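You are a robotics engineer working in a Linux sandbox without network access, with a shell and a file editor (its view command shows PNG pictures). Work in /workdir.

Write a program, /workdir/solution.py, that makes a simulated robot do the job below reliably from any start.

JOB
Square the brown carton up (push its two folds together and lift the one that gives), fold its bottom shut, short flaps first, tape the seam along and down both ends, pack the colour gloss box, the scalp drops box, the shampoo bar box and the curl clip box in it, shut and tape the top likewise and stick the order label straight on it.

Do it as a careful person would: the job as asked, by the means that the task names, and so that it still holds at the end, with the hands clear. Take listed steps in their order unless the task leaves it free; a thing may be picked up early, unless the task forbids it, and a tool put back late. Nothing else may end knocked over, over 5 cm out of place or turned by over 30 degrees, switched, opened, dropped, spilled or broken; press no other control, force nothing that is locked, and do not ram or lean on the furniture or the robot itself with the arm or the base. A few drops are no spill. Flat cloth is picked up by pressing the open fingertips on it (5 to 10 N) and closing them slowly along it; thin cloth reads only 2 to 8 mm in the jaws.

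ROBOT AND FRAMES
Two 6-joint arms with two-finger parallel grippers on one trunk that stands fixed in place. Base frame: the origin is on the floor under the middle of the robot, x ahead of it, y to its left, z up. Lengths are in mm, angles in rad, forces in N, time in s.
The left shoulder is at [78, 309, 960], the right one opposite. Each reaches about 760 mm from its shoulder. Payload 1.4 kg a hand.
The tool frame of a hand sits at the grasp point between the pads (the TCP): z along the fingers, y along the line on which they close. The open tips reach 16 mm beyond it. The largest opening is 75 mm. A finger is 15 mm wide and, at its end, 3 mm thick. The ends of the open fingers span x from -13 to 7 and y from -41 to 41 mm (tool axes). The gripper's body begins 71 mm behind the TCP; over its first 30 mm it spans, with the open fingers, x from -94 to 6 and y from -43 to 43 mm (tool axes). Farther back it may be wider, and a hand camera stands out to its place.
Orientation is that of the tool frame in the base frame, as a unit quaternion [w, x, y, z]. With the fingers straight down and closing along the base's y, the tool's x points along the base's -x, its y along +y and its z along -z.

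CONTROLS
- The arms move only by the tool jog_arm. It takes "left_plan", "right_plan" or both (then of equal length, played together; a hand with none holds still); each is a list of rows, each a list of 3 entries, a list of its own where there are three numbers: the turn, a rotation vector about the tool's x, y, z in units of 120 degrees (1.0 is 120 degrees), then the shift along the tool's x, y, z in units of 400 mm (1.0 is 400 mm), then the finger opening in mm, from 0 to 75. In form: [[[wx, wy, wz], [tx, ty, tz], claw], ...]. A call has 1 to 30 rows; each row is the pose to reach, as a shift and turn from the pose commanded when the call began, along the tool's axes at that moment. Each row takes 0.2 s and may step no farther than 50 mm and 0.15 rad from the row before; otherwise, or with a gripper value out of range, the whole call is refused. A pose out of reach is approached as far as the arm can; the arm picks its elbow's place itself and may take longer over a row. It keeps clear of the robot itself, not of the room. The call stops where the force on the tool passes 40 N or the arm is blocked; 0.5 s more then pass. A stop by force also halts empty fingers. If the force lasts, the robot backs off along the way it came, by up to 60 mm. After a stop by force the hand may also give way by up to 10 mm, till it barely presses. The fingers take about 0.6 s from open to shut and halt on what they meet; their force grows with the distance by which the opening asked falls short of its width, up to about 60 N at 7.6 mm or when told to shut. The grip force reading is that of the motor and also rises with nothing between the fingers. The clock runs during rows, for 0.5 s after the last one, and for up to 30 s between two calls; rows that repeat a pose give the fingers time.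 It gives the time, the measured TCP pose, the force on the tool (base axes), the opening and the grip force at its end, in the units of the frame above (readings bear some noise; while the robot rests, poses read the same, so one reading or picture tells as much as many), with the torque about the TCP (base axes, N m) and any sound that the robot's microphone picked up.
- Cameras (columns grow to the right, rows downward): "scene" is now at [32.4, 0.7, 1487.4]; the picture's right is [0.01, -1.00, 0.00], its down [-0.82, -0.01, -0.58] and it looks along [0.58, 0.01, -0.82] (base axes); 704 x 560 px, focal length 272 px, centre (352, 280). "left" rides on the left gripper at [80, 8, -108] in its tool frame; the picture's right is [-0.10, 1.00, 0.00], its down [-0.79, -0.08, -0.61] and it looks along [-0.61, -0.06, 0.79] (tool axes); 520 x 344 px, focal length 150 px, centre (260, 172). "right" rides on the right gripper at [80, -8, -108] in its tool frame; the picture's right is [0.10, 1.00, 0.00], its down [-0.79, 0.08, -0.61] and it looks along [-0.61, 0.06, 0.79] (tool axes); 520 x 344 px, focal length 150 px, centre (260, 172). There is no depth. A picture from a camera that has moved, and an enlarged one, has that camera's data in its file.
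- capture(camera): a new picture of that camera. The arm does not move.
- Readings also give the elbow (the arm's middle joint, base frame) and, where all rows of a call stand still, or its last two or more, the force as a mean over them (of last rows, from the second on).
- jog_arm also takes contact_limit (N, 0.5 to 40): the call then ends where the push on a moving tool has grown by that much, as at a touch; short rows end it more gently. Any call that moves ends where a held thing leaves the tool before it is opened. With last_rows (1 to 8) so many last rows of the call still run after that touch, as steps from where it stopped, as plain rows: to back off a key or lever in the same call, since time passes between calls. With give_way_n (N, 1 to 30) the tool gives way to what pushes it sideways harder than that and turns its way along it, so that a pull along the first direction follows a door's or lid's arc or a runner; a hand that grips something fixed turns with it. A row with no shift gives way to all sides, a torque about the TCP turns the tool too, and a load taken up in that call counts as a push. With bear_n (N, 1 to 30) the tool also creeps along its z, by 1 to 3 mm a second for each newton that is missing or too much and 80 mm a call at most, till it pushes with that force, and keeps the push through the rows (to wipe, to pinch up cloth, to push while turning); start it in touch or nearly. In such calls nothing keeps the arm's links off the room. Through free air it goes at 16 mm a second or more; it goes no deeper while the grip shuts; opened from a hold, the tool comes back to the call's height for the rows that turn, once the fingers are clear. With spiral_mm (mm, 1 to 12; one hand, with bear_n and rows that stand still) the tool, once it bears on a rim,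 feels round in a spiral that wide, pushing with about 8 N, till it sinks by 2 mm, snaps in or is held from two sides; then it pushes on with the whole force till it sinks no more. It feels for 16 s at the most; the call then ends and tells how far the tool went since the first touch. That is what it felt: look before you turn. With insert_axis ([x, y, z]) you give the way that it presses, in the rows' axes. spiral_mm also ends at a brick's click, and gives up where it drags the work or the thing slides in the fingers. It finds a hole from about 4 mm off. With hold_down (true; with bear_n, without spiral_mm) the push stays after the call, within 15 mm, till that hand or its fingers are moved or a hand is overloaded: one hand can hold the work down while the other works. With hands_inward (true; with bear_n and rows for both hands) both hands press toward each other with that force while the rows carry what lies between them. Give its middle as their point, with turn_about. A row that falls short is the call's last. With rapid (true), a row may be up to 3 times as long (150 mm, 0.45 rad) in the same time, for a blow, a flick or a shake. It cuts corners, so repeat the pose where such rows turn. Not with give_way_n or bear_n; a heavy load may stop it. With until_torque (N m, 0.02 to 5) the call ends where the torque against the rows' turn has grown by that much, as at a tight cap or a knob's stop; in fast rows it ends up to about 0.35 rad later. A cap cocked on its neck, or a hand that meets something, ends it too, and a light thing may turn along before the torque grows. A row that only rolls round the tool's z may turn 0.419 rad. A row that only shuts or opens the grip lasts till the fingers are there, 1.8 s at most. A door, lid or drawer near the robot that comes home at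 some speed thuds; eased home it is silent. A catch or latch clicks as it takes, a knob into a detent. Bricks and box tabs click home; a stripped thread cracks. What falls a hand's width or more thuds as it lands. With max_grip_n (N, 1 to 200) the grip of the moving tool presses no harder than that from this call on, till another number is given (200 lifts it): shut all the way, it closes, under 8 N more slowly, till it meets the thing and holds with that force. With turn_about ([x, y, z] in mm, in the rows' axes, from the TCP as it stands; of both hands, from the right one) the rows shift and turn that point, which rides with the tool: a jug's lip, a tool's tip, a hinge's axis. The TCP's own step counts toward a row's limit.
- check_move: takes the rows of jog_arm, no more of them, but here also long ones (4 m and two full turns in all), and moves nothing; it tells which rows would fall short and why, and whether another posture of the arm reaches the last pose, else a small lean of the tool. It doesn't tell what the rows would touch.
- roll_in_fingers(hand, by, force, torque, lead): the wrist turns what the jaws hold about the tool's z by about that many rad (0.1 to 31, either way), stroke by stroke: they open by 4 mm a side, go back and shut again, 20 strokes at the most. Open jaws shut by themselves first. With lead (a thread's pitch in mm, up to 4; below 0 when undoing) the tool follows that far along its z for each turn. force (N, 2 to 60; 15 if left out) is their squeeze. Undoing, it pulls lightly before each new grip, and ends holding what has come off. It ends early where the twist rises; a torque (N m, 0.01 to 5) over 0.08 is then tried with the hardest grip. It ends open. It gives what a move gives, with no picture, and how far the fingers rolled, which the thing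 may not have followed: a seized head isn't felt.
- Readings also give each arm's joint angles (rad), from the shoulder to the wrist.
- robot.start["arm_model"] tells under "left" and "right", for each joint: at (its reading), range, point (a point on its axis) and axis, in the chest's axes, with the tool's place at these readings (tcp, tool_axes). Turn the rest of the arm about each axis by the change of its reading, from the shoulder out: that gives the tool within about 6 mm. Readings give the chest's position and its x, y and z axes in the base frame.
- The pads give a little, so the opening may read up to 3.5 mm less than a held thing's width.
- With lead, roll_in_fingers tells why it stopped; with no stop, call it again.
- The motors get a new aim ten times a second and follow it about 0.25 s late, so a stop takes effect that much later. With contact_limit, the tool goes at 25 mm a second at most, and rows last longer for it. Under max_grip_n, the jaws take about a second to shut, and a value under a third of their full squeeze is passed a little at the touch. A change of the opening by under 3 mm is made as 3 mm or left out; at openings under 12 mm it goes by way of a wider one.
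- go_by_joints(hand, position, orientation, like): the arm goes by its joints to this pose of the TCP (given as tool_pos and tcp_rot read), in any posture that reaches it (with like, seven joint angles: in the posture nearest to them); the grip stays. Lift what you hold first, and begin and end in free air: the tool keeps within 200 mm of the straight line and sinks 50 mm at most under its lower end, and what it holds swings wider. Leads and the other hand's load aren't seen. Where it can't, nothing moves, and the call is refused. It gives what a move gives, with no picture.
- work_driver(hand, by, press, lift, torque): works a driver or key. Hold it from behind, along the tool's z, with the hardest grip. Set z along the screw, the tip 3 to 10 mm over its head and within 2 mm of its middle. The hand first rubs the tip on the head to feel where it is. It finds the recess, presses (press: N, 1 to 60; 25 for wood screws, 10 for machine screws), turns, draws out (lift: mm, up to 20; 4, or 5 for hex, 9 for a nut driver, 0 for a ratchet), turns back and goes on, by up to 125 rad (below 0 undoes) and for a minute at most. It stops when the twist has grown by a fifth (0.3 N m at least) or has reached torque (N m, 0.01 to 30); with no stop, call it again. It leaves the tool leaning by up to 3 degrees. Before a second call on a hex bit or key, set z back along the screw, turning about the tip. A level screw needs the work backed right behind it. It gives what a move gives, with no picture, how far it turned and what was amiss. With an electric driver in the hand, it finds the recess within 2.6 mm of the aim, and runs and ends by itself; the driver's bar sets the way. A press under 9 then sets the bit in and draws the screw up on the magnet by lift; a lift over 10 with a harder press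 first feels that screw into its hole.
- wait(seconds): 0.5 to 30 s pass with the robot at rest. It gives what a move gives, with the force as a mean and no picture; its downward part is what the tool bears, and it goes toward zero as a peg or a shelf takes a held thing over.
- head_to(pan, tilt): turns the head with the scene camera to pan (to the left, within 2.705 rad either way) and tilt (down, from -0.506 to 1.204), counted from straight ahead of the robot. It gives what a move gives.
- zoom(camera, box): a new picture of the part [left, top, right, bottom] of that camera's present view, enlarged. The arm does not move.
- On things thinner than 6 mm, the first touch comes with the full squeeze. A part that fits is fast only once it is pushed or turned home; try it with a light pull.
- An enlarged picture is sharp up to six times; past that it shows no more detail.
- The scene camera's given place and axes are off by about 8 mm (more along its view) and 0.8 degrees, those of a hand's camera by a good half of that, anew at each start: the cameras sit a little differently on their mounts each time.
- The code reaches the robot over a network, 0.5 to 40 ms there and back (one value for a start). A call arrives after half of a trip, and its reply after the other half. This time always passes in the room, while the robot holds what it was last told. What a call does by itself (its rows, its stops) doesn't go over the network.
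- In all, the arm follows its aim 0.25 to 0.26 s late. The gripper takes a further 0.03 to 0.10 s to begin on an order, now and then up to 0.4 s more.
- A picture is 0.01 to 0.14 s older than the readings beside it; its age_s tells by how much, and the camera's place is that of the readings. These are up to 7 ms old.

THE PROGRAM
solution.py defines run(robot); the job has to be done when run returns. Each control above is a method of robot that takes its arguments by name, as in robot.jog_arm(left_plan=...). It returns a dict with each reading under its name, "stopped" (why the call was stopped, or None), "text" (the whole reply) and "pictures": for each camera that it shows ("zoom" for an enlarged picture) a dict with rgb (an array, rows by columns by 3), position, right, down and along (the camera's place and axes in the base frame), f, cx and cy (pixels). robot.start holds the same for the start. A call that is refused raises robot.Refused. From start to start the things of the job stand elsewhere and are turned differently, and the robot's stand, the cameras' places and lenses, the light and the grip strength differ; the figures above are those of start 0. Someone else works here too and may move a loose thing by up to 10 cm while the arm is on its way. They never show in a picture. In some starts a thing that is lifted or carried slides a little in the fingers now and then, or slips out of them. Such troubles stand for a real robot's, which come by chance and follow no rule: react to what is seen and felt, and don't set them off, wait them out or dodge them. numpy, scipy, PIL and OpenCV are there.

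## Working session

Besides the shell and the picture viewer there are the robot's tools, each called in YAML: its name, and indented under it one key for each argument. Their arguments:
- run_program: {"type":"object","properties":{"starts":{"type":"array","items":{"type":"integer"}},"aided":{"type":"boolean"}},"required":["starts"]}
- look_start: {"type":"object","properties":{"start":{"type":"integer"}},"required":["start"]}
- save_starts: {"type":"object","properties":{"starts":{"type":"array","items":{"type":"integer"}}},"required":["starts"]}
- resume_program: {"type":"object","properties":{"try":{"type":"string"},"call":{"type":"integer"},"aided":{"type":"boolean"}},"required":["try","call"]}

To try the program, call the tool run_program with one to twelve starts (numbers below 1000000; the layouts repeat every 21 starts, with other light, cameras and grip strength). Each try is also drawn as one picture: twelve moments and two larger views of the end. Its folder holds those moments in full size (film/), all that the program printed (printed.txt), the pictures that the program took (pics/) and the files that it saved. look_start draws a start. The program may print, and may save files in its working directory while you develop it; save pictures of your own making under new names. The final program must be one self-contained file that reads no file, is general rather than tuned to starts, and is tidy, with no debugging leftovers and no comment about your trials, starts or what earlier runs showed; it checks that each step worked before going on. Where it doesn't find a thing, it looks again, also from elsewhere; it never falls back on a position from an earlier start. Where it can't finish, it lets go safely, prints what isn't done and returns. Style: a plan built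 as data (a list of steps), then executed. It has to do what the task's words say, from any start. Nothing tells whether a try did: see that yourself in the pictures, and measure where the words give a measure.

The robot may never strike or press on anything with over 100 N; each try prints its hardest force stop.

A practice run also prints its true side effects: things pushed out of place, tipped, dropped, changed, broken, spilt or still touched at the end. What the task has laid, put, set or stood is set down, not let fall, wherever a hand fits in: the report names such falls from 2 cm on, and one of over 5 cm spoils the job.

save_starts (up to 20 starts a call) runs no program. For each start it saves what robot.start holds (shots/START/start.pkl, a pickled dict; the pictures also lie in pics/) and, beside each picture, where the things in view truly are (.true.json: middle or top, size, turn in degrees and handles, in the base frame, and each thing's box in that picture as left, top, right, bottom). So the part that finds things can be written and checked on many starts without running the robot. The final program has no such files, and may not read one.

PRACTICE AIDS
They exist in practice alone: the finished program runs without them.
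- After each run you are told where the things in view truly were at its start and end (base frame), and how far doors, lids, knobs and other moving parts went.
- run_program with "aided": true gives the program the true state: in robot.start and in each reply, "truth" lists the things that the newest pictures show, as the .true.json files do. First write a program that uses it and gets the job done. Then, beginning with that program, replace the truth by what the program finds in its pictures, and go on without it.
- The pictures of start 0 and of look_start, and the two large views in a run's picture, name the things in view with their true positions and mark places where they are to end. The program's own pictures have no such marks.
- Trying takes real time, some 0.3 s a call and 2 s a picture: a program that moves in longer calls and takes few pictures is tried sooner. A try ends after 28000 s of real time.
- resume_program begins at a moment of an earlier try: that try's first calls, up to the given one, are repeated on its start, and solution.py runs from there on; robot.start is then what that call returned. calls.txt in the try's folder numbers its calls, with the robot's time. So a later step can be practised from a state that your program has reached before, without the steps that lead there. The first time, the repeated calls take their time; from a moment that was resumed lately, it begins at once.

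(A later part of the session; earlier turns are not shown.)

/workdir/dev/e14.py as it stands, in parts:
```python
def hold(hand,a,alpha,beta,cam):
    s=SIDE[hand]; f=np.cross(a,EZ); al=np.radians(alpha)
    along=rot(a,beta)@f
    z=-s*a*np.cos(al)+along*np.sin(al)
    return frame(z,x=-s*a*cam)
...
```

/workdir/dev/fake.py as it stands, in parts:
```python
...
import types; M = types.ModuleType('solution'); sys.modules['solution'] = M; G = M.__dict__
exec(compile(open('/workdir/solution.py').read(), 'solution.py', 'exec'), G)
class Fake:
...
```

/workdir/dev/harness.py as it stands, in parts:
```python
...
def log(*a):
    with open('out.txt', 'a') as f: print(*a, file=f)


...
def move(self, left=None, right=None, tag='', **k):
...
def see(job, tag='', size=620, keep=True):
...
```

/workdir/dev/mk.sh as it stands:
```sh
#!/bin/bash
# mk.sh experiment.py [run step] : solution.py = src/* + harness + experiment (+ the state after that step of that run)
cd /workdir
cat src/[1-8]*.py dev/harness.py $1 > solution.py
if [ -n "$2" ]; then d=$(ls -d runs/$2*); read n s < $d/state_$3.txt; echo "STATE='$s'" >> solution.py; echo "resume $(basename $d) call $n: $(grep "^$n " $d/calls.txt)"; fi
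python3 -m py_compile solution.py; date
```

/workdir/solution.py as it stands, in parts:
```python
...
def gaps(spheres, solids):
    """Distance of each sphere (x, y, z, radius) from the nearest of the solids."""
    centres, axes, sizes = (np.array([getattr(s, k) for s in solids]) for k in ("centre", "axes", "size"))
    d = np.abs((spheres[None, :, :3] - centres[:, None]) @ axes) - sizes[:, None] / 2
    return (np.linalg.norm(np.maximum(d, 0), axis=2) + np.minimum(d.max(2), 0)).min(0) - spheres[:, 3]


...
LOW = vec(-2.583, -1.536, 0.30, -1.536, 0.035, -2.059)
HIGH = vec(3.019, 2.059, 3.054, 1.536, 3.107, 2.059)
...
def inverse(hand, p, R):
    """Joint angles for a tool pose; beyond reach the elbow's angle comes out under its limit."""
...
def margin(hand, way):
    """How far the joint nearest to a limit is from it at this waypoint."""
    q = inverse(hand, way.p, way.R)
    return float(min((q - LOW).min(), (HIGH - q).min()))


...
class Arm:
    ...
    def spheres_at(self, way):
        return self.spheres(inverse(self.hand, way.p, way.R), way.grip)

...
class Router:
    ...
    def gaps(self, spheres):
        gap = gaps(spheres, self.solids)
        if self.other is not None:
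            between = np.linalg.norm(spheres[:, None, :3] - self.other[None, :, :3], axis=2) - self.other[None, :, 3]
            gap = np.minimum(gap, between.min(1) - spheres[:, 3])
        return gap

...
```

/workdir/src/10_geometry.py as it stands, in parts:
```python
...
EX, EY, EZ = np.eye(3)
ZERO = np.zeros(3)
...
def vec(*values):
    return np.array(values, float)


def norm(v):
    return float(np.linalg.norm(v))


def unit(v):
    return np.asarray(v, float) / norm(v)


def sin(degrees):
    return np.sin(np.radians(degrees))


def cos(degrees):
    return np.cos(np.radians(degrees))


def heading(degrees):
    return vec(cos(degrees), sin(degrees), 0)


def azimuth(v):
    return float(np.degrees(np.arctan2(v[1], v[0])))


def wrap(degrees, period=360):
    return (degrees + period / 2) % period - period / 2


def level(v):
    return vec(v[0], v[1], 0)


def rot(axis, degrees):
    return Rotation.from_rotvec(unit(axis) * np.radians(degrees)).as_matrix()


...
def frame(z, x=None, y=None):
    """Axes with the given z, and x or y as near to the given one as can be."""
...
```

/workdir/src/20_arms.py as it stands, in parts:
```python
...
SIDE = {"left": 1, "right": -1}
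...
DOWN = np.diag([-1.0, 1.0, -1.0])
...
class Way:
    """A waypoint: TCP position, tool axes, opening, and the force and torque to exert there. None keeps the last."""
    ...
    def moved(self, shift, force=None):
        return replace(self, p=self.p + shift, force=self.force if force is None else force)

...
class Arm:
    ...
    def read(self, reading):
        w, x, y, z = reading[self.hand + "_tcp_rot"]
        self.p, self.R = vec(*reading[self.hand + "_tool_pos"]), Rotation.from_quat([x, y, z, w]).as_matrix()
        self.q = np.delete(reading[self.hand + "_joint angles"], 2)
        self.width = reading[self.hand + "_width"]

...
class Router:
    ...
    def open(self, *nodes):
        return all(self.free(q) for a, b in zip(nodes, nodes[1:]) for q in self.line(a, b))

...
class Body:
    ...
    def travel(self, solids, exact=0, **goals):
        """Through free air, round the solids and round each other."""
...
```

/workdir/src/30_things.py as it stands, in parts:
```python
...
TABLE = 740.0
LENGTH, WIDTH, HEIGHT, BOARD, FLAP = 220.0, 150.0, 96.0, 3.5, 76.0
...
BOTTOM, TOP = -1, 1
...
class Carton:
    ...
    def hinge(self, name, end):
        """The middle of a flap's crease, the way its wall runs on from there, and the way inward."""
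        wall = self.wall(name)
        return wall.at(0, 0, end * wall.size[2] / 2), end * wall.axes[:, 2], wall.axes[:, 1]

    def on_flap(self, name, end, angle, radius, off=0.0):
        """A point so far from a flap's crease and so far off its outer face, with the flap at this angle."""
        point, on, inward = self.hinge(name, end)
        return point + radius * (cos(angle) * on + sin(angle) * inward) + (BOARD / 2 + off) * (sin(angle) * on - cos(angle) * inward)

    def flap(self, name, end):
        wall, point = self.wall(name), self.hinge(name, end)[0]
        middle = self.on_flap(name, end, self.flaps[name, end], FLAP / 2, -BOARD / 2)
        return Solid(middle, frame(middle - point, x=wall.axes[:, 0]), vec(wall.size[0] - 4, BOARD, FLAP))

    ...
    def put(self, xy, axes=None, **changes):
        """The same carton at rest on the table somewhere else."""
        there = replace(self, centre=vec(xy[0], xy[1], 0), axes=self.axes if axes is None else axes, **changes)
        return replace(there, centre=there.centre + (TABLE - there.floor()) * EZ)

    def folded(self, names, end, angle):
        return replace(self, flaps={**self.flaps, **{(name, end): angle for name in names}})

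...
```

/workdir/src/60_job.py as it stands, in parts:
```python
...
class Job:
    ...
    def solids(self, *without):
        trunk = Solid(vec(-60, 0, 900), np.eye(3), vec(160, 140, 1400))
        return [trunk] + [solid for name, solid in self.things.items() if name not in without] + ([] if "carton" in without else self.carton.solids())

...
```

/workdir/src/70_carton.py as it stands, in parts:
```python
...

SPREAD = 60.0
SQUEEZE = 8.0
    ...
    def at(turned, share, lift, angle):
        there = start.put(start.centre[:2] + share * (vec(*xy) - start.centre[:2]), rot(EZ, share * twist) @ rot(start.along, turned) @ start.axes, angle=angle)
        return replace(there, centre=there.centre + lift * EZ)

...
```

View /workdir/v/a.png

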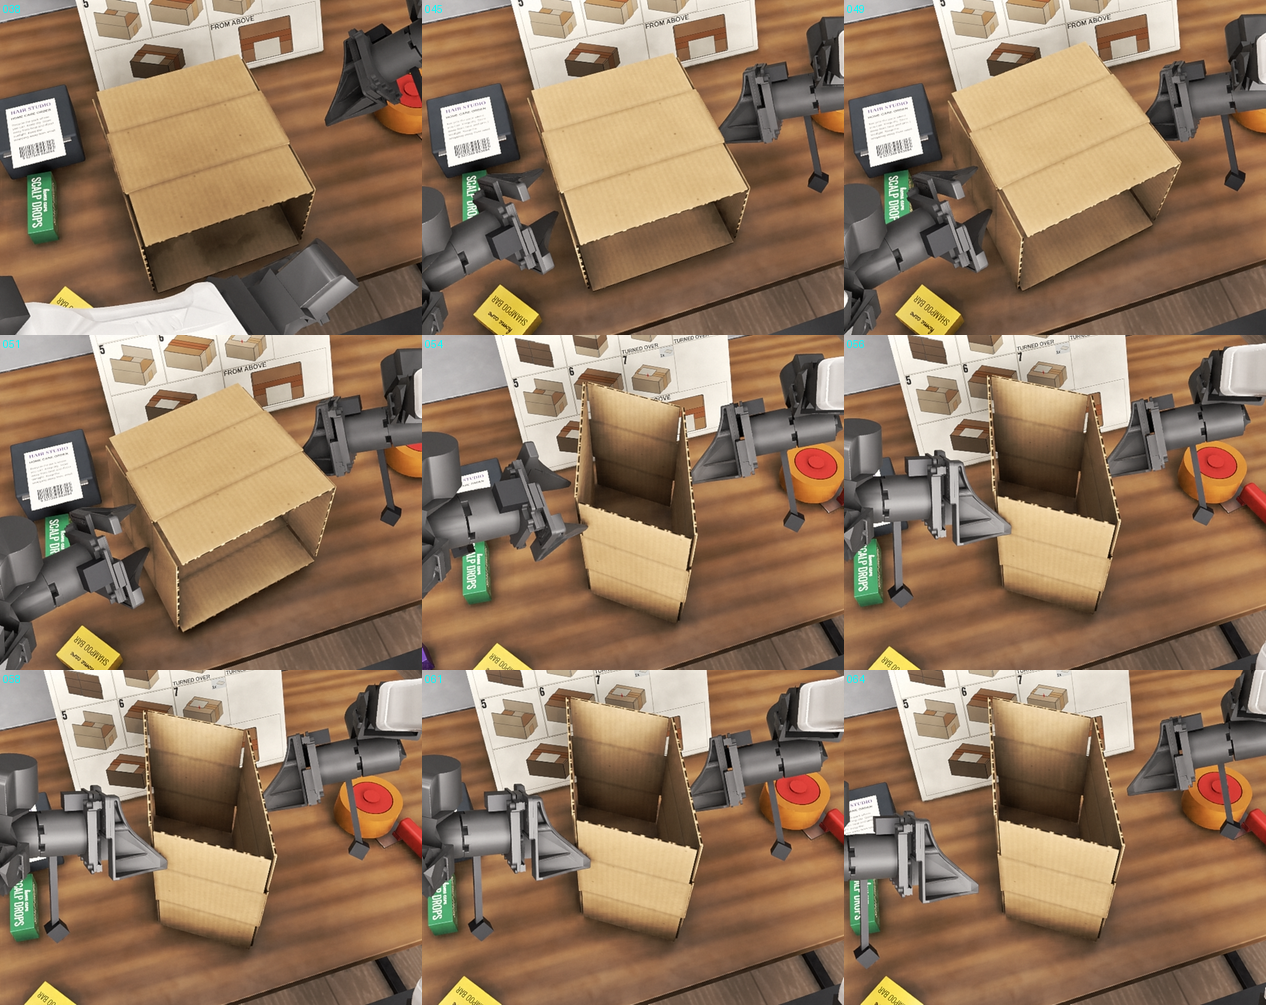

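```bash
cd /workdir
python3 - <<'E'
p='/workdir/src/70_carton.py'; s=open(p).read()
i=s.index('SPREAD =')
s=s[:i]+'''def on_flap(flap, hold, grip):
    """The jaws on a flap: so far along it, slanted so much in its plane, and with the camera to this side."""
    shift, slant, side = hold
    along, normal, out = flap.axes.T
    return Way(flap.at(shift, 0, 10), frame(sin(slant) * along - cos(slant) * out, y=side * normal), grip, ZERO, ZERO)


def stand_up(job, xy, yaw):
    """Take the lying carton by the upper of its near flaps and lead it over its far edge, to stand at this place."""
    body, start = job.body, job.carton
    end = TOP if start.axes[0, 2] < 0 else BOTTOM
    key = ("back" if start.axes[2, 1] > 0 else "front", end)
    axis = unit(np.cross(EZ, -end * start.axes[:, 2]))
    twist = wrap(yaw - azimuth(axis))
    goal = start.put(xy, rot(EZ, twist) @ rot(axis, 90) @ start.axes)
    away = np.cross(heading(yaw), EZ)
    first, last = start.hinge(*key)[0], goal.hinge(*key)[0]
    apex = np.degrees(np.arctan2(last[2] - TABLE, WIDTH + BOARD))
    radius = np.hypot(last[2] - TABLE, WIDTH + BOARD)

    def station(turned, led, lift):
        share = min(turned / (apex - 5), 1)
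        there = start.put(xy, rot(EZ, share * twist) @ rot(axis, turned) @ start.axes).folded([key[0]], end, turned - led)
        crease = first + share * (last - 0.85 * radius * (sin(90 - apex) - sin(max(turned, apex - 5) - apex)) * away - first)
        return replace(there, centre=there.centre + level(crease - there.hinge(*key)[0]) + lift * EZ)

    course = [station(0, 12, 0), station(15, 40, 10), station(30, 70, 18), station(apex - 5, 95, 20), station(apex + 10, 100, 2),
              station((apex + 100) / 2, 98, -3), station(82, 94, -3), station(90, 90, -2)]
    among = [(c.flap(*key), job.solids("carton") + [s for s in c.solids() if norm(s.centre - c.flap(*key).centre) > 1]) for c in course[:1] + course[2:5] + course[-1:]]

    def ease(choice):
        hand, *hold = choice
        stations = [(on_flap(flap, hold, 50 if k in (0, 4) else 4), solids) for k, (flap, solids) in enumerate(among)]
        return min(body.ease(hand, stations), 1) - abs(hold[0]) / 500 - abs(hold[1]) / 500

    hand, *hold = max(product(SIDE, (-50, -25, 0, 25, 50), range(-60, 61, 15), (1, -1)), key=ease)
    log('hold', hand, hold, round(ease((hand, *hold)), 2))
    take = on_flap(course[0].flap(*key), hold, 50)
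    job.travel(**{hand: take.moved(-70 * take.R[:, 2])})
    body.move(**{hand: take}, step=15, exact=1)
    see(job, 'ready', keep=False)
    body.move(**{hand: Way(grip=0.0)}, hold=3, max_grip_n=25, tag='clamped')
    see(job, 'clamped', keep=False)
    for c in course[1:]:
        body.move(**{hand: on_flap(c.flap(*key), hold, 0.0)}, step=14, turn=5, tag='led')
        job.carton = c; see(job, 'led', keep=False)
    body.move(**{hand: Way(grip=50.0)}, hold=2, max_grip_n=200)
    free = body.arms[hand].goal
    body.move(**{hand: free.moved(-70 * free.R[:, 2])}, step=20)
    see(job, 'free')


'''
open(p,'w').write(s)
E
cat > dev/x1.py <<'E'
def park(job):
    job.travel(right=Way(vec(250, -520, 960), rot(EZ, -45) @ DOWN))
STEPS=[('survey',true_survey),('square',square_up),('park',park),('turn1',stand_up,(440,-200),105)]
E
dev/mk.sh dev/x1.py 028 square;  python3 dev/fake.py
```

```text
resume 028_start12 call 29: 29 58.7 s zoom
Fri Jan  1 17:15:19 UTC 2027
== park done #30 t=3.5 cpu=0.0
hold left [-25, 60, 1] 0.14
  !! reach  left 0.03
  clamped #34 t=13.9 l tip=[ 355.6 -128.1  903.8] e=[ 0. -0.  0.] re=[-0.  0. -0.] w=0.0
  led #35 t=15.6 l tip=[ 355.2 -157.8  970.3] e=[0. 0. 0.] re=[-0. -0. -0.] w=0.0
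  led #36 t=17.5 l tip=[ 363.1 -184.8 1016.1] e=[0. 0. 0.] re=[ 0. -0.  0.] w=0.0
  led #37 t=19.2 l tip=[ 371.9 -205.8 1030.8] e=[0. 0. 0.] re=[ 0.  0. -0.] w=0.0
  led #38 t=20.7 l tip=[ 424.6 -191.7 1009.3] e=[ 0. -0.  0.] re=[ 0. -0. -0.] w=0.0
  led #39 t=22.0 l tip=[ 473.  -178.8  984.4] e=[-0.  0.  0.] re=[0. 0. 0.] w=0.0
  led #40 t=22.9 l tip=[ 492.9 -173.4  968.7] e=[0. 0. 0.] re=[ 0. -0. -0.] w=0.0
  led #41 t=23.8 l tip=[ 511.1 -168.6  950. ] e=[-0. -0.  0.] re=[ 0. -0.  0.] w=0.0
== turn1 done #43 t=26.4 cpu=0.4
```

```bash
cd /workdir; python3 - <<'E'
p='/workdir/solution.py'; s=open(p).read()
s=s.replace("    log('hold', hand","""    for hh in [('left',-25,60,1),('left',-25,45,1),('left',25,45,1),('left',50,45,1),('left',-25,30,1),('left',0,45,-1),('right',0,-45,1),('right',0,-45,-1)]:
        log(hh, [(round(margin(hh[0], on_flap(f, hh[1:], 4)), 2), int(np.argmin(np.minimum(inverse(hh[0], *list(vars(on_flap(f, hh[1:], 4)).values())[:2]) - LOW, HIGH - inverse(hh[0], *list(vars(on_flap(f, hh[1:], 4)).values())[:2])))), int(gaps(body.arms[hh[0]].spheres_at(on_flap(f, hh[1:], 4))[6:], so).min())) for f, so in among])
    log('hold', hand""")
open(p,'w').write(s)
E
python3 dev/fake.py | head -10
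```

```text
== park done #30 t=3.5 cpu=0.0
('left', -25, 60, 1) [(0.2, 3, 14), (1.28, 2, 34), (0.92, 2, 36), (0.77, 2, 34), (0.66, 2, 7)]
('left', -25, 45, 1) [(0.35, 3, 27), (0.89, 2, 49), (-0.07, 2, 57), (-0.24, 2, 65), (-0.27, 2, 45)]
('left', 25, 45, 1) [(0.48, 3, 5), (0.45, 2, 33), (-0.47, 2, 91), (-0.62, 2, 102), (-0.66, 2, 114)]
('left', 50, 45, 1) [(0.55, 3, 17), (-0.1, 2, 45), (-0.67, 2, 114), (-0.82, 2, 128), (-0.85, 2, 141)]
('left', -25, 30, 1) [(0.56, 3, 34), (-0.07, 2, 63), (-0.69, 2, 118), (-0.85, 2, 132), (-0.83, 2, 145)]
('left', 0, 45, -1) [(0.27, 3, -19), (-0.55, 5, -1), (-0.86, 5, 10), (-0.81, 5, 0), (-0.61, 5, -19)]
('right', 0, -45, 1) [(-0.11, 3, -19), (0.35, 3, -1), (-0.25, 3, 10), (-0.36, 3, 0), (-0.39, 3, -19)]
('right', 0, -45, -1) [(-0.32, 3, 12), (0.27, 5, 36), (-0.34, 3, 44), (-0.51, 3, 38), (-0.41, 3, 3)]
hold left [-25, 60, 1] 0.14
```

```bash
cd /workdir && ls src dev runs && wc -l src/* dev/*
```

```text
dev:
core.py
e1.py
e10.py
e11.py
e12.py
e13.py
e13b.py
e14.py
e2.py
e3.py
e4.py
e5.py
e6.py
e7.py
e8.py
e9.py
fake.py
fit.py
harness.py
ik.py
imp.py
kin.py
last.sh
layouts.py
lib0.py
mk.sh
mont.py
reach.py
reach2.py
vis.py
x1.py
x2.py

runs:
002_start1
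003_start11
004_start11
005_start11
006_start11
007_start12
008_start12
009_start12
010_start12
011_start12
012_start12
013_start12
014_start12
015_start12
016_start12
017_start12
018_start12
019_start12
020_start12
021_start12
022_start12
023_start12
024_start12
025_start12
026_start12
027_start12
028_start12

src:
10_geometry.py
20_arms.py
30_things.py
60_job.py
70_carton.py
  105 src/10_geometry.py
  379 src/20_arms.py
   71 src/30_things.py
   33 src/60_job.py
   89 src/70_carton.py
  318 dev/core.py
   17 dev/e1.py
   21 dev/e10.py
   16 dev/e11.py
   24 dev/e12.py
   24 dev/e13.py
   20 dev/e13b.py
   29 dev/e14.py
   14 dev/e2.py
   23 dev/e3.py
   28 dev/e4.py
   23 dev/e5.py
   29 dev/e6.py
   24 dev/e7.py
   20 dev/e8.py
   34 dev/e9.py
   41 dev/fake.py
   34 dev/fit.py
  169 dev/harness.py
   33 dev/ik.py
    2 dev/imp.py
   23 dev/kin.py
   18 dev/last.sh
   25 dev/layouts.py
  138 dev/lib0.py
    6 dev/mk.sh
    8 dev/mont.py
   21 dev/reach.py
   24 dev/reach2.py
   25 dev/vis.py
    3 dev/x1.py
   23 dev/x2.py
 1934 total
```

```bash
cd /workdir && cat src/10_geometry.py src/20_arms.py
```

```text
"""Makes up a flat carton, packs four boxes in it, tapes it shut and labels it.

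Lengths are in mm, forces in N, and angles in degrees except those of the joints.
"""
from dataclasses import dataclass, field, replace
from functools import lru_cache
from itertools import product

import cv2
import numpy as np
from scipy import ndimage, optimize
from scipy.spatial.transform import Rotation

# ---------------------------------------------------------------- geometry

EX, EY, EZ = np.eye(3)
ZERO = np.zeros(3)


class Failed(Exception):
    """A step did not come out as it should."""


def vec(*values):
    return np.array(values, float)


def norm(v):
    return float(np.linalg.norm(v))


def unit(v):
    return np.asarray(v, float) / norm(v)


def sin(degrees):
    return np.sin(np.radians(degrees))


def cos(degrees):
    return np.cos(np.radians(degrees))


def heading(degrees):
    return vec(cos(degrees), sin(degrees), 0)


def azimuth(v):
    return float(np.degrees(np.arctan2(v[1], v[0])))


def wrap(degrees, period=360):
    return (degrees + period / 2) % period - period / 2


def level(v):
    return vec(v[0], v[1], 0)


def rot(axis, degrees):
    return Rotation.from_rotvec(unit(axis) * np.radians(degrees)).as_matrix()


def rotvec(R):
    return Rotation.from_matrix(R).as_rotvec()


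def frame(z, x=None, y=None):
    """Axes with the given z, and x or y as near to the given one as can be."""
    z = unit(z)
    if x is None:
        x = np.cross(y, z)
    x = unit(x - z * (z @ x))
    return np.column_stack([x, np.cross(z, x), z])


@dataclass
class Solid:
    """A box in space: its middle, its axes as columns, and its size along them."""
    centre: np.ndarray
    axes: np.ndarray
    size: np.ndarray

    def at(self, x, y, z):
        return self.centre + self.axes @ vec(x, y, z)

    @property
    def yaw(self):
        return azimuth(self.axes[:, 0])

    def corners(self):
        return self.centre + np.array(list(product((-0.5, 0.5), repeat=3))) * self.size @ self.axes.T


def standing(x, y, floor, yaw, size):
    return Solid(vec(x, y, floor + size[2] / 2), rot(EZ, yaw), vec(*size))


def gaps(spheres, solids):
    """Distance of each sphere (x, y, z, radius) from the nearest of the solids."""
    centres, axes, sizes = (np.array([getattr(s, k) for s in solids]) for k in ("centre", "axes", "size"))
    d = np.abs((spheres[None, :, :3] - centres[:, None]) @ axes) - sizes[:, None] / 2
    return (np.linalg.norm(np.maximum(d, 0), axis=2) + np.minimum(d.max(2), 0)).min(0) - spheres[:, 3]


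# ---------------------------------------------------------------- the arms

SIDE = {"left": 1, "right": -1}
OTHER = {"left": "right", "right": "left"}
DOWN = np.diag([-1.0, 1.0, -1.0])
LOW = vec(-2.583, -1.536, 0.30, -1.536, 0.035, -2.059)
HIGH = vec(3.019, 2.059, 3.054, 1.536, 3.107, 2.059)
STIFFNESS = vec(80, 80, 80, 10, 10, 10)
FRICTION = np.radians([0.42, 1.3, 1.3, 1.4, 1.0, 0.7])
UPPER_ARM, FOREARM, FOREARM_RISE = 264.0, np.hypot(245, 60), np.arctan2(60, 245)
TIP = 16.0
OPEN = 75.0


def shoulder_of(hand):
    return vec(60, 300 * SIDE[hand], 960)


def inverse(hand, p, R):
    """Joint angles for a tool pose; beyond reach the elbow's angle comes out under its limit."""
    s = SIDE[hand]
    z = R[:, 2]
    w = p - 166.3 * z - 44 * R[:, 0] - shoulder_of(hand)
    yaw = np.arctan2(w[1], w[0])
    out, across = vec(np.cos(yaw), np.sin(yaw), 0), vec(-np.sin(yaw), np.cos(yaw), 0)
    pitch = np.arctan2(-z[2], z @ out)
    r, h = np.hypot(w[0], w[1]) - 20 - 74 * np.cos(pitch), w[2] + 74 * np.sin(pitch)
    span = np.hypot(r, h)
    shoulder = np.arctan2(r, h) - np.arccos(np.clip((UPPER_ARM**2 + span**2 - FOREARM**2) / (2 * UPPER_ARM * span), -1, 1))
    fore = FOREARM_RISE - np.arctan2(h - UPPER_ARM * np.cos(shoulder), r - UPPER_ARM * np.sin(shoulder))
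    elbow = fore - shoulder + np.pi / 2 - max(0.0, span - UPPER_ARM - FOREARM) / 100
    x0 = -np.sin(pitch) * out - np.cos(pitch) * EZ
    roll = np.arctan2(-R[:, 1] @ x0, R[:, 0] @ x0)
    return vec(-s * yaw, shoulder, elbow, pitch - fore, np.pi / 2 + s * np.arcsin(np.clip(z @ across, -1, 1)), -s * roll)


def turn_about(axis, angle):
    R, i, j = np.eye(3), (axis + 1) % 3, (axis + 2) % 3
    R[i, i] = R[j, j] = np.cos(angle)
    R[j, i] = np.sin(angle)
    R[i, j] = -R[j, i]
    return R


def chain(hand, q):
    """Tool position and axes, and a point on and the direction of each joint's axis."""
    s = SIDE[hand]
    R0 = turn_about(2, -s * q[0])
    R1 = R0 @ turn_about(1, q[1])
    R2 = R1 @ turn_about(1, q[2] - np.pi / 2)
    R3 = R2 @ turn_about(1, q[3])
    R4 = R3 @ turn_about(2, s * (q[4] - np.pi / 2))
    R5 = R4 @ turn_about(0, -s * q[5])
    base = shoulder_of(hand)
    shoulder = base + 20 * R0[:, 0]
    elbow = shoulder + UPPER_ARM * R1[:, 2]
    wrist = elbow + R2 @ vec(245, 0, 60)
    hub = wrist + 74 * R3[:, 0]
    tcp = hub + R5 @ vec(166.3, 0, -44)
    axes = np.array([-s * EZ, R0[:, 1], R0[:, 1], R0[:, 1], s * R3[:, 2], -s * R4[:, 0]])
    return tcp, np.column_stack([-R5[:, 2], R5[:, 1], R5[:, 0]]), np.array([base, shoulder, elbow, wrist, hub, hub]), axes


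def jacobian(hand, q):
    tcp, _, points, axes = chain(hand, q)
    return np.vstack([np.cross(axes, tcp - points).T / 1000, axes.T])


def margin(hand, way):
    """How far the joint nearest to a limit is from it at this waypoint."""
    q = inverse(hand, way.p, way.R)
    return float(min((q - LOW).min(), (HIGH - q).min()))


@dataclass
class Way:
    """A waypoint: TCP position, tool axes, opening, and the force and torque to exert there. None keeps the last."""
    p: np.ndarray = None
    R: np.ndarray = None
    grip: float = None
    force: np.ndarray = None
    torque: np.ndarray = None

    def after(self, last):
        return replace(last, **{k: v for k, v in vars(self).items() if v is not None})

    def toward(self, other, f):
        R = self.R @ Rotation.from_rotvec(rotvec(self.R.T @ other.R) * f).as_matrix()
        return Way(self.p + f * (other.p - self.p), R, other.grip,
                   self.force + f * (other.force - self.force), self.torque + f * (other.torque - self.torque))

    def moved(self, shift, force=None):
        return replace(self, p=self.p + shift, force=self.force if force is None else force)

    @property
    def tip(self):
        return self.p + TIP * self.R[:, 2]


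def tip_at(point, R, grip=0.0, force=ZERO):
    return Way(point - TIP * R[:, 2], R, grip, force, np.cross(TIP * R[:, 2], force) / 1000)


@dataclass
class Load:
    """What a hand holds, in tool axes: its weight, its centre of mass and spheres that wrap it."""
    weight: float = 0.0
    centre: np.ndarray = field(default_factory=lambda: ZERO)
    spheres: np.ndarray = field(default_factory=lambda: np.empty((0, 4)))


@lru_cache(maxsize=None)
def hand_spheres(hand, grip):
    """Spheres that wrap the fingers (from the tips on), the gripper and its camera, in tool axes."""
    finger = [(-3, 2, 11, 6), (-3, 3, 0, 8), (-5, 5, -15, 10), (-6, 7, -34, 12), (-24, 7, -38, 11), (-8, 11, -56, 15), (-34, 11, -58, 15), (-60, 9, -63, 12)]
    fingers = [(x, s * (grip / 2 + y), z, r) for x, y, z, r in finger for s in (1, -1)]
    body = [(x, y, -88, 22) for x in (-76, -44, -12) for y in (-26, 0, 26)]
    motor = [(-44, 0, -125, 36), (-44, 0, -166, 40)]
    camera = [(80, 8 * SIDE[hand], -108, 20), (52, 4 * SIDE[hand], -112, 14), (22, 0, -112, 16)]
    return np.array(fingers + body + motor + camera, float)


class Arm:
    """One arm's state, and what its soft joints must be told to get where they should be."""

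    def __init__(self, hand, reading):
        self.hand = hand
        self.read(reading)
        self.command = self.q.copy()
        self.band = np.array([-FRICTION, FRICTION])
        self.sense = np.zeros(6, int)
        self.load = Load()
        self.goal = Way(self.p, self.R, OPEN, ZERO, ZERO)

    def read(self, reading):
        w, x, y, z = reading[self.hand + "_tcp_rot"]
        self.p, self.R = vec(*reading[self.hand + "_tool_pos"]), Rotation.from_quat([x, y, z, w]).as_matrix()
        self.q = np.delete(reading[self.hand + "_joint angles"], 2)
        self.width = reading[self.hand + "_width"]

    @property
    def tip(self):
        return self.p + TIP * self.R[:, 2]

    def spheres(self, q, grip):
        tcp, R, (_, shoulder, elbow, wrist, _, _), _ = chain(self.hand, q)
        local = np.vstack([hand_spheres(self.hand, round(grip)), self.load.spheres])
        links = [(*(wrist + f * (elbow - wrist)), 48) for f in (0, 0.25, 0.5, 0.75, 1)] + [(*(elbow + shoulder) / 2, 50)]
        return np.vstack([np.column_stack([tcp + local[:, :3] @ R.T, local[:, 3]]), links])

    def spheres_at(self, way):
        return self.spheres(inverse(self.hand, way.p, way.R), way.grip)

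    def give(self, way, q):
        """How far the joints yield to the load and to the force wanted."""
        up = self.load.weight * EZ
        wrench = np.r_[way.force + up, way.torque + np.cross(way.R @ self.load.centre / 1000, up)]
        return jacobian(self.hand, q).T @ wrench / STIFFNESS

    def commands(self, ways):
        """Joint commands that lead the waypoints by what friction and force take."""
        at, out = self.q.copy(), []
        for way in ways:
            q = inverse(self.hand, way.p, way.R)
            moves = np.abs(q - at) > 0.0015
            self.sense = np.where(moves, np.sign(q - at), self.sense).astype(int)
            at = np.where(moves, q, at)
            lead = np.where(self.sense > 0, self.band[1], np.where(self.sense < 0, self.band[0], 0))
            out.append(np.clip(at + lead + self.give(way, q), LOW + 0.015, HIGH - 0.015))
        return out

    def learn(self, before):
        """After a move through free air: take the lag of each joint that slid as its friction."""
        lag = self.command - self.q - self.give(self.goal, self.q)
        short = (inverse(self.hand, self.goal.p, self.goal.R) - self.q) * self.sense > 0
        for j, sense in enumerate(self.sense):
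            if sense and (short[j] or abs(self.q[j] - before[j]) > 0.003):
                self.band[int(sense > 0), j] = sense * np.clip(sense * lag[j], 0, 2.2 * FRICTION[j])

    def miss(self):
        return norm(self.p - self.goal.p), np.degrees(norm(rotvec(self.R.T @ self.goal.R)))


def apart(a, b):
    """The gap between two sets of spheres."""
    return float((np.linalg.norm(a[:, None, :3] - b[None, :, :3], axis=2) - a[:, None, 3] - b[None, :, 3]).min())


class Router:
    """Finds a way through free air for one arm, in joint space."""
    STRIDE = 0.06

    def __init__(self, arm, goal, solids, other=None):
        self.arm, self.solids, self.other = arm, solids, other
        self.clear = 28.0
        self.grips = {arm.goal.grip, goal.grip}
        self.start, self.end = (inverse(arm.hand, w.p, w.R) for w in (arm.goal, goal))
        self.ends = [(s[:, :3], self.gaps(s)) for s in map(self.spheres, (self.start, self.end))]

    def spheres(self, q):
        return np.vstack([self.arm.spheres(q, grip) for grip in self.grips])

    def gaps(self, spheres):
        gap = gaps(spheres, self.solids)
        if self.other is not None:
            between = np.linalg.norm(spheres[:, None, :3] - self.other[None, :, :3], axis=2) - self.other[None, :, 3]
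            gap = np.minimum(gap, between.min(1) - spheres[:, 3])
        return gap

    def free(self, q):
        """Clear of everything; near either end of the way, by as little as the end itself is."""
        spheres = self.spheres(q)
        need = np.min([gap - 4 + 0.15 * np.linalg.norm(spheres[:, :3] - at, axis=1) for at, gap in self.ends], 0)
        return bool((self.gaps(spheres) >= np.minimum(need, self.clear)).all())

    def line(self, a, b):
        n = int(np.abs(b - a).max() / self.STRIDE) + 1
        return [a + (b - a) * k / n for k in range(1, n + 1)]

    def open(self, *nodes):
        return all(self.free(q) for a, b in zip(nodes, nodes[1:]) for q in self.line(a, b))

    def retreats(self, q):
        """Postures that lie a clear stretch up or back from this one."""
        p, R = chain(self.arm.hand, q)[:2]
        shifts = [d * r for r in (50, 110, 180) for d in (EZ, -R[:, 2], unit(EZ - R[:, 2]))]
        postures = (np.clip(inverse(self.arm.hand, p + shift, R), LOW + 0.1, HIGH - 0.1) for shift in shifts)
        return [q] + [r for r in postures if self.open(q, r)]

    def nodes(self):
        if self.open(self.start, self.end):
            return [self.start, self.end]
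        firsts, lasts = self.retreats(self.start), self.retreats(self.end)

        def length(vias):
            return np.abs(np.diff([self.start, *vias, self.end], axis=0)).max(1).sum()

        for vias in sorted(product(firsts, lasts), key=length)[:40]:
            if self.open(*vias):
                return [self.start, *vias, self.end]
        rng = np.random.default_rng(0)
        for spread in np.linspace(0.2, 1.0, 250):
            a, b = firsts[rng.integers(len(firsts))], lasts[rng.integers(len(lasts))]
            via = np.clip(a + rng.random() * (b - a) + spread * rng.normal(size=6) * vec(0.7, 0.6, 0.6, 0.8, 0.6, 0.4), LOW + 0.1, HIGH - 0.1)
            if self.free(via) and self.open(a, via, b):
                return [self.start, a, via, b, self.end]
        return None

    def path(self):
        nodes = self.nodes()
        if nodes is None:
            self.clear = 10.0
            nodes = self.nodes()
        return nodes and [q for a, b in zip(nodes, nodes[1:]) if norm(b - a) > 1e-6 for q in self.line(a, b)] + [self.end]


class Body:
    """Moves the two arms."""

    def __init__(self, robot):
        self.robot = robot
        self.last = robot.start
        self.arms = {hand: Arm(hand, self.last) for hand in SIDE}
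        self.left, self.right = self.arms["left"], self.arms["right"]

    def take(self, reply):
        self.last = reply
        for arm in self.arms.values():
            arm.read(reply)
        return reply

    def wait(self, seconds):
        self.take(self.robot.wait(seconds=seconds))

    def play(self, rows, **options):
        """Send joint commands with openings, cut up to suit the limits of a row and of a call."""
        poses = {h: [chain(h, self.arms[h].command)[:2] + (None, self.arms[h].command)] for h in rows}
        for row in zip(*rows.values()):
            parts = 1
            for h, (q, _) in zip(rows, row):
                (p, R), (p0, R0) = chain(h, q)[:2], poses[h][-1][:2]
                parts = max(parts, int(norm(p - p0) / 46) + 1, int(norm(rotvec(R0.T @ R)) / 0.14) + 1)
            for h, (q, grip) in zip(rows, row):
                poses[h] += [chain(h, part)[:2] + (grip, part) for part in np.linspace(poses[h][-1][3], q, parts + 1)[1:]]
        done, total = 0, len(poses[next(iter(rows))]) - 1
        while done < total:
            end = done + 1
            while end < min(done + 30, total) and all(np.trace(ps[done][1].T @ ps[end + 1][1]) > -0.5 for ps in poses.values()):
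                end += 1
            plans = {}
            for h, ps in poses.items():
                p0, R0 = ps[done][:2]
                plans[h + "_plan"] = [[(rotvec(R0.T @ R) / np.radians(120)).tolist(), (R0.T @ (p - p0) / 400).tolist(), float(grip)]
                                      for p, R, grip, _ in ps[done + 1:end + 1]]
            stopped = self.take(self.robot.jog_arm(**plans, **options))["stopped"]
            for h, ps in poses.items():
                self.arms[h].command = self.arms[h].q.copy() if stopped else ps[end][3]
            if stopped:
                return False
            done = end
        return True

    def move(self, left=None, right=None, step=35, turn=7, hold=0, exact=0, **options):
        """Straight from waypoint to waypoint, by at most step and turn a row; with exact, set right at the end so many times."""
        paths = {}
        for h, ways in (("left", left), ("right", right)):
            if ways is not None:
                paths[h] = [self.arms[h].goal]
                for way in ways if isinstance(ways, list) else [ways]:
                    paths[h].append(way.after(paths[h][-1]))
        fine = {h: [] for h in paths}
        for i in range(1, max(map(len, paths.values()))):
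            legs = {h: (path[min(i - 1, len(path) - 1)], path[min(i, len(path) - 1)]) for h, path in paths.items()}
            n = max(int(max(norm(b.p - a.p) / step, np.degrees(norm(rotvec(a.R.T @ b.R))) / turn, norm(b.force - a.force) / 3) - 1e-6) + 1
                    for a, b in legs.values())
            for h, (a, b) in legs.items():
                fine[h] += [a.toward(b, k / n) for k in range(1, n + 1)]
        for _ in range(exact + 1):
            before, rows = {h: self.arms[h].q.copy() for h in fine}, {}
            for h, ways in fine.items():
                ways = ways + ways[-1:] * max(hold, 2 if exact else 0)
                rows[h] = list(zip(self.arms[h].commands(ways), (way.grip for way in ways)))
                self.arms[h].goal = ways[-1]
            if not self.play(rows, **options):
                return False
            if exact:
                for h in fine:
                    self.arms[h].learn(before[h])
            if all(off < 1.5 and turned < 0.7 for off, turned in (self.arms[h].miss() for h in fine)):
                break
            fine = {h: ways[-1:] for h, ways in fine.items()}
        return True

    def follow(self, paths, goals, exact):
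        """Along paths in joint space, all ending together."""
        n = max(len(path) for path in paths.values()) * 2 // 3 + 1
        ways = {}
        for h, path in paths.items():
            ways[h] = [Way(*chain(h, path[int(np.ceil(len(path) * k / n)) - 1])[:2], goals[h].grip if 3 * k > n else None, ZERO, ZERO)
                       for k in range(1, n)] + [goals[h]]
        if not self.move(**ways, step=46, turn=8, exact=exact) or any(self.arms[h].miss()[0] > 30 for h in paths):
            raise Failed("an arm was held up on its way")

    def travel(self, solids, exact=0, **goals):
        """Through free air, round the solids and round each other."""
        goals = {h: way.after(replace(self.arms[h].goal, force=ZERO, torque=ZERO)) for h, way in goals.items()}
        now = {h: arm.spheres_at(arm.goal) for h, arm in self.arms.items()}
        if len(goals) == 2:
            paths = {h: Router(self.arms[h], goals[h], solids).path() for h in goals}
            if all(paths.values()):
                spheres = [[self.arms[h].spheres(path[int(f * (len(path) - 1))], goals[h].grip) for h, path in paths.items()]
                           for f in np.linspace(0, 1, 25)]
                between = [apart(*pair) for pair in spheres]
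                if min(between) >= min(35, between[0] - 2, between[-1] - 2):
                    return self.follow(paths, goals, exact)
        for order in (list(goals), list(goals)[::-1])[:len(goals)]:
            there, paths = dict(now), {}
            for h in order:
                paths[h] = Router(self.arms[h], goals[h], solids, there[OTHER[h]]).path()
                there[h] = self.arms[h].spheres_at(goals[h])
            if all(paths.values()):
                for h in order:
                    self.follow({h: paths[h]}, goals, exact)
                return None
        raise Failed("no free way for the arm")

    def ease(self, hand, stations, enough=-np.inf):
        """How comfortably the arm takes these waypoints, each among its solids: 1 with room to spare, 0 at a limit or in touch.

        The fingertips may touch, and the rest of the fingers needs less room than the hand.
        """
        ease = min(margin(hand, way) for way, _ in stations) / 0.3
        for way, solids in stations:
            if ease > enough and solids:
                gap = gaps(self.arms[hand].spheres_at(way), solids)
                ease = min(ease, gap[6:16].min() / 12, gap[16:].min() / 25)
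        return ease
```

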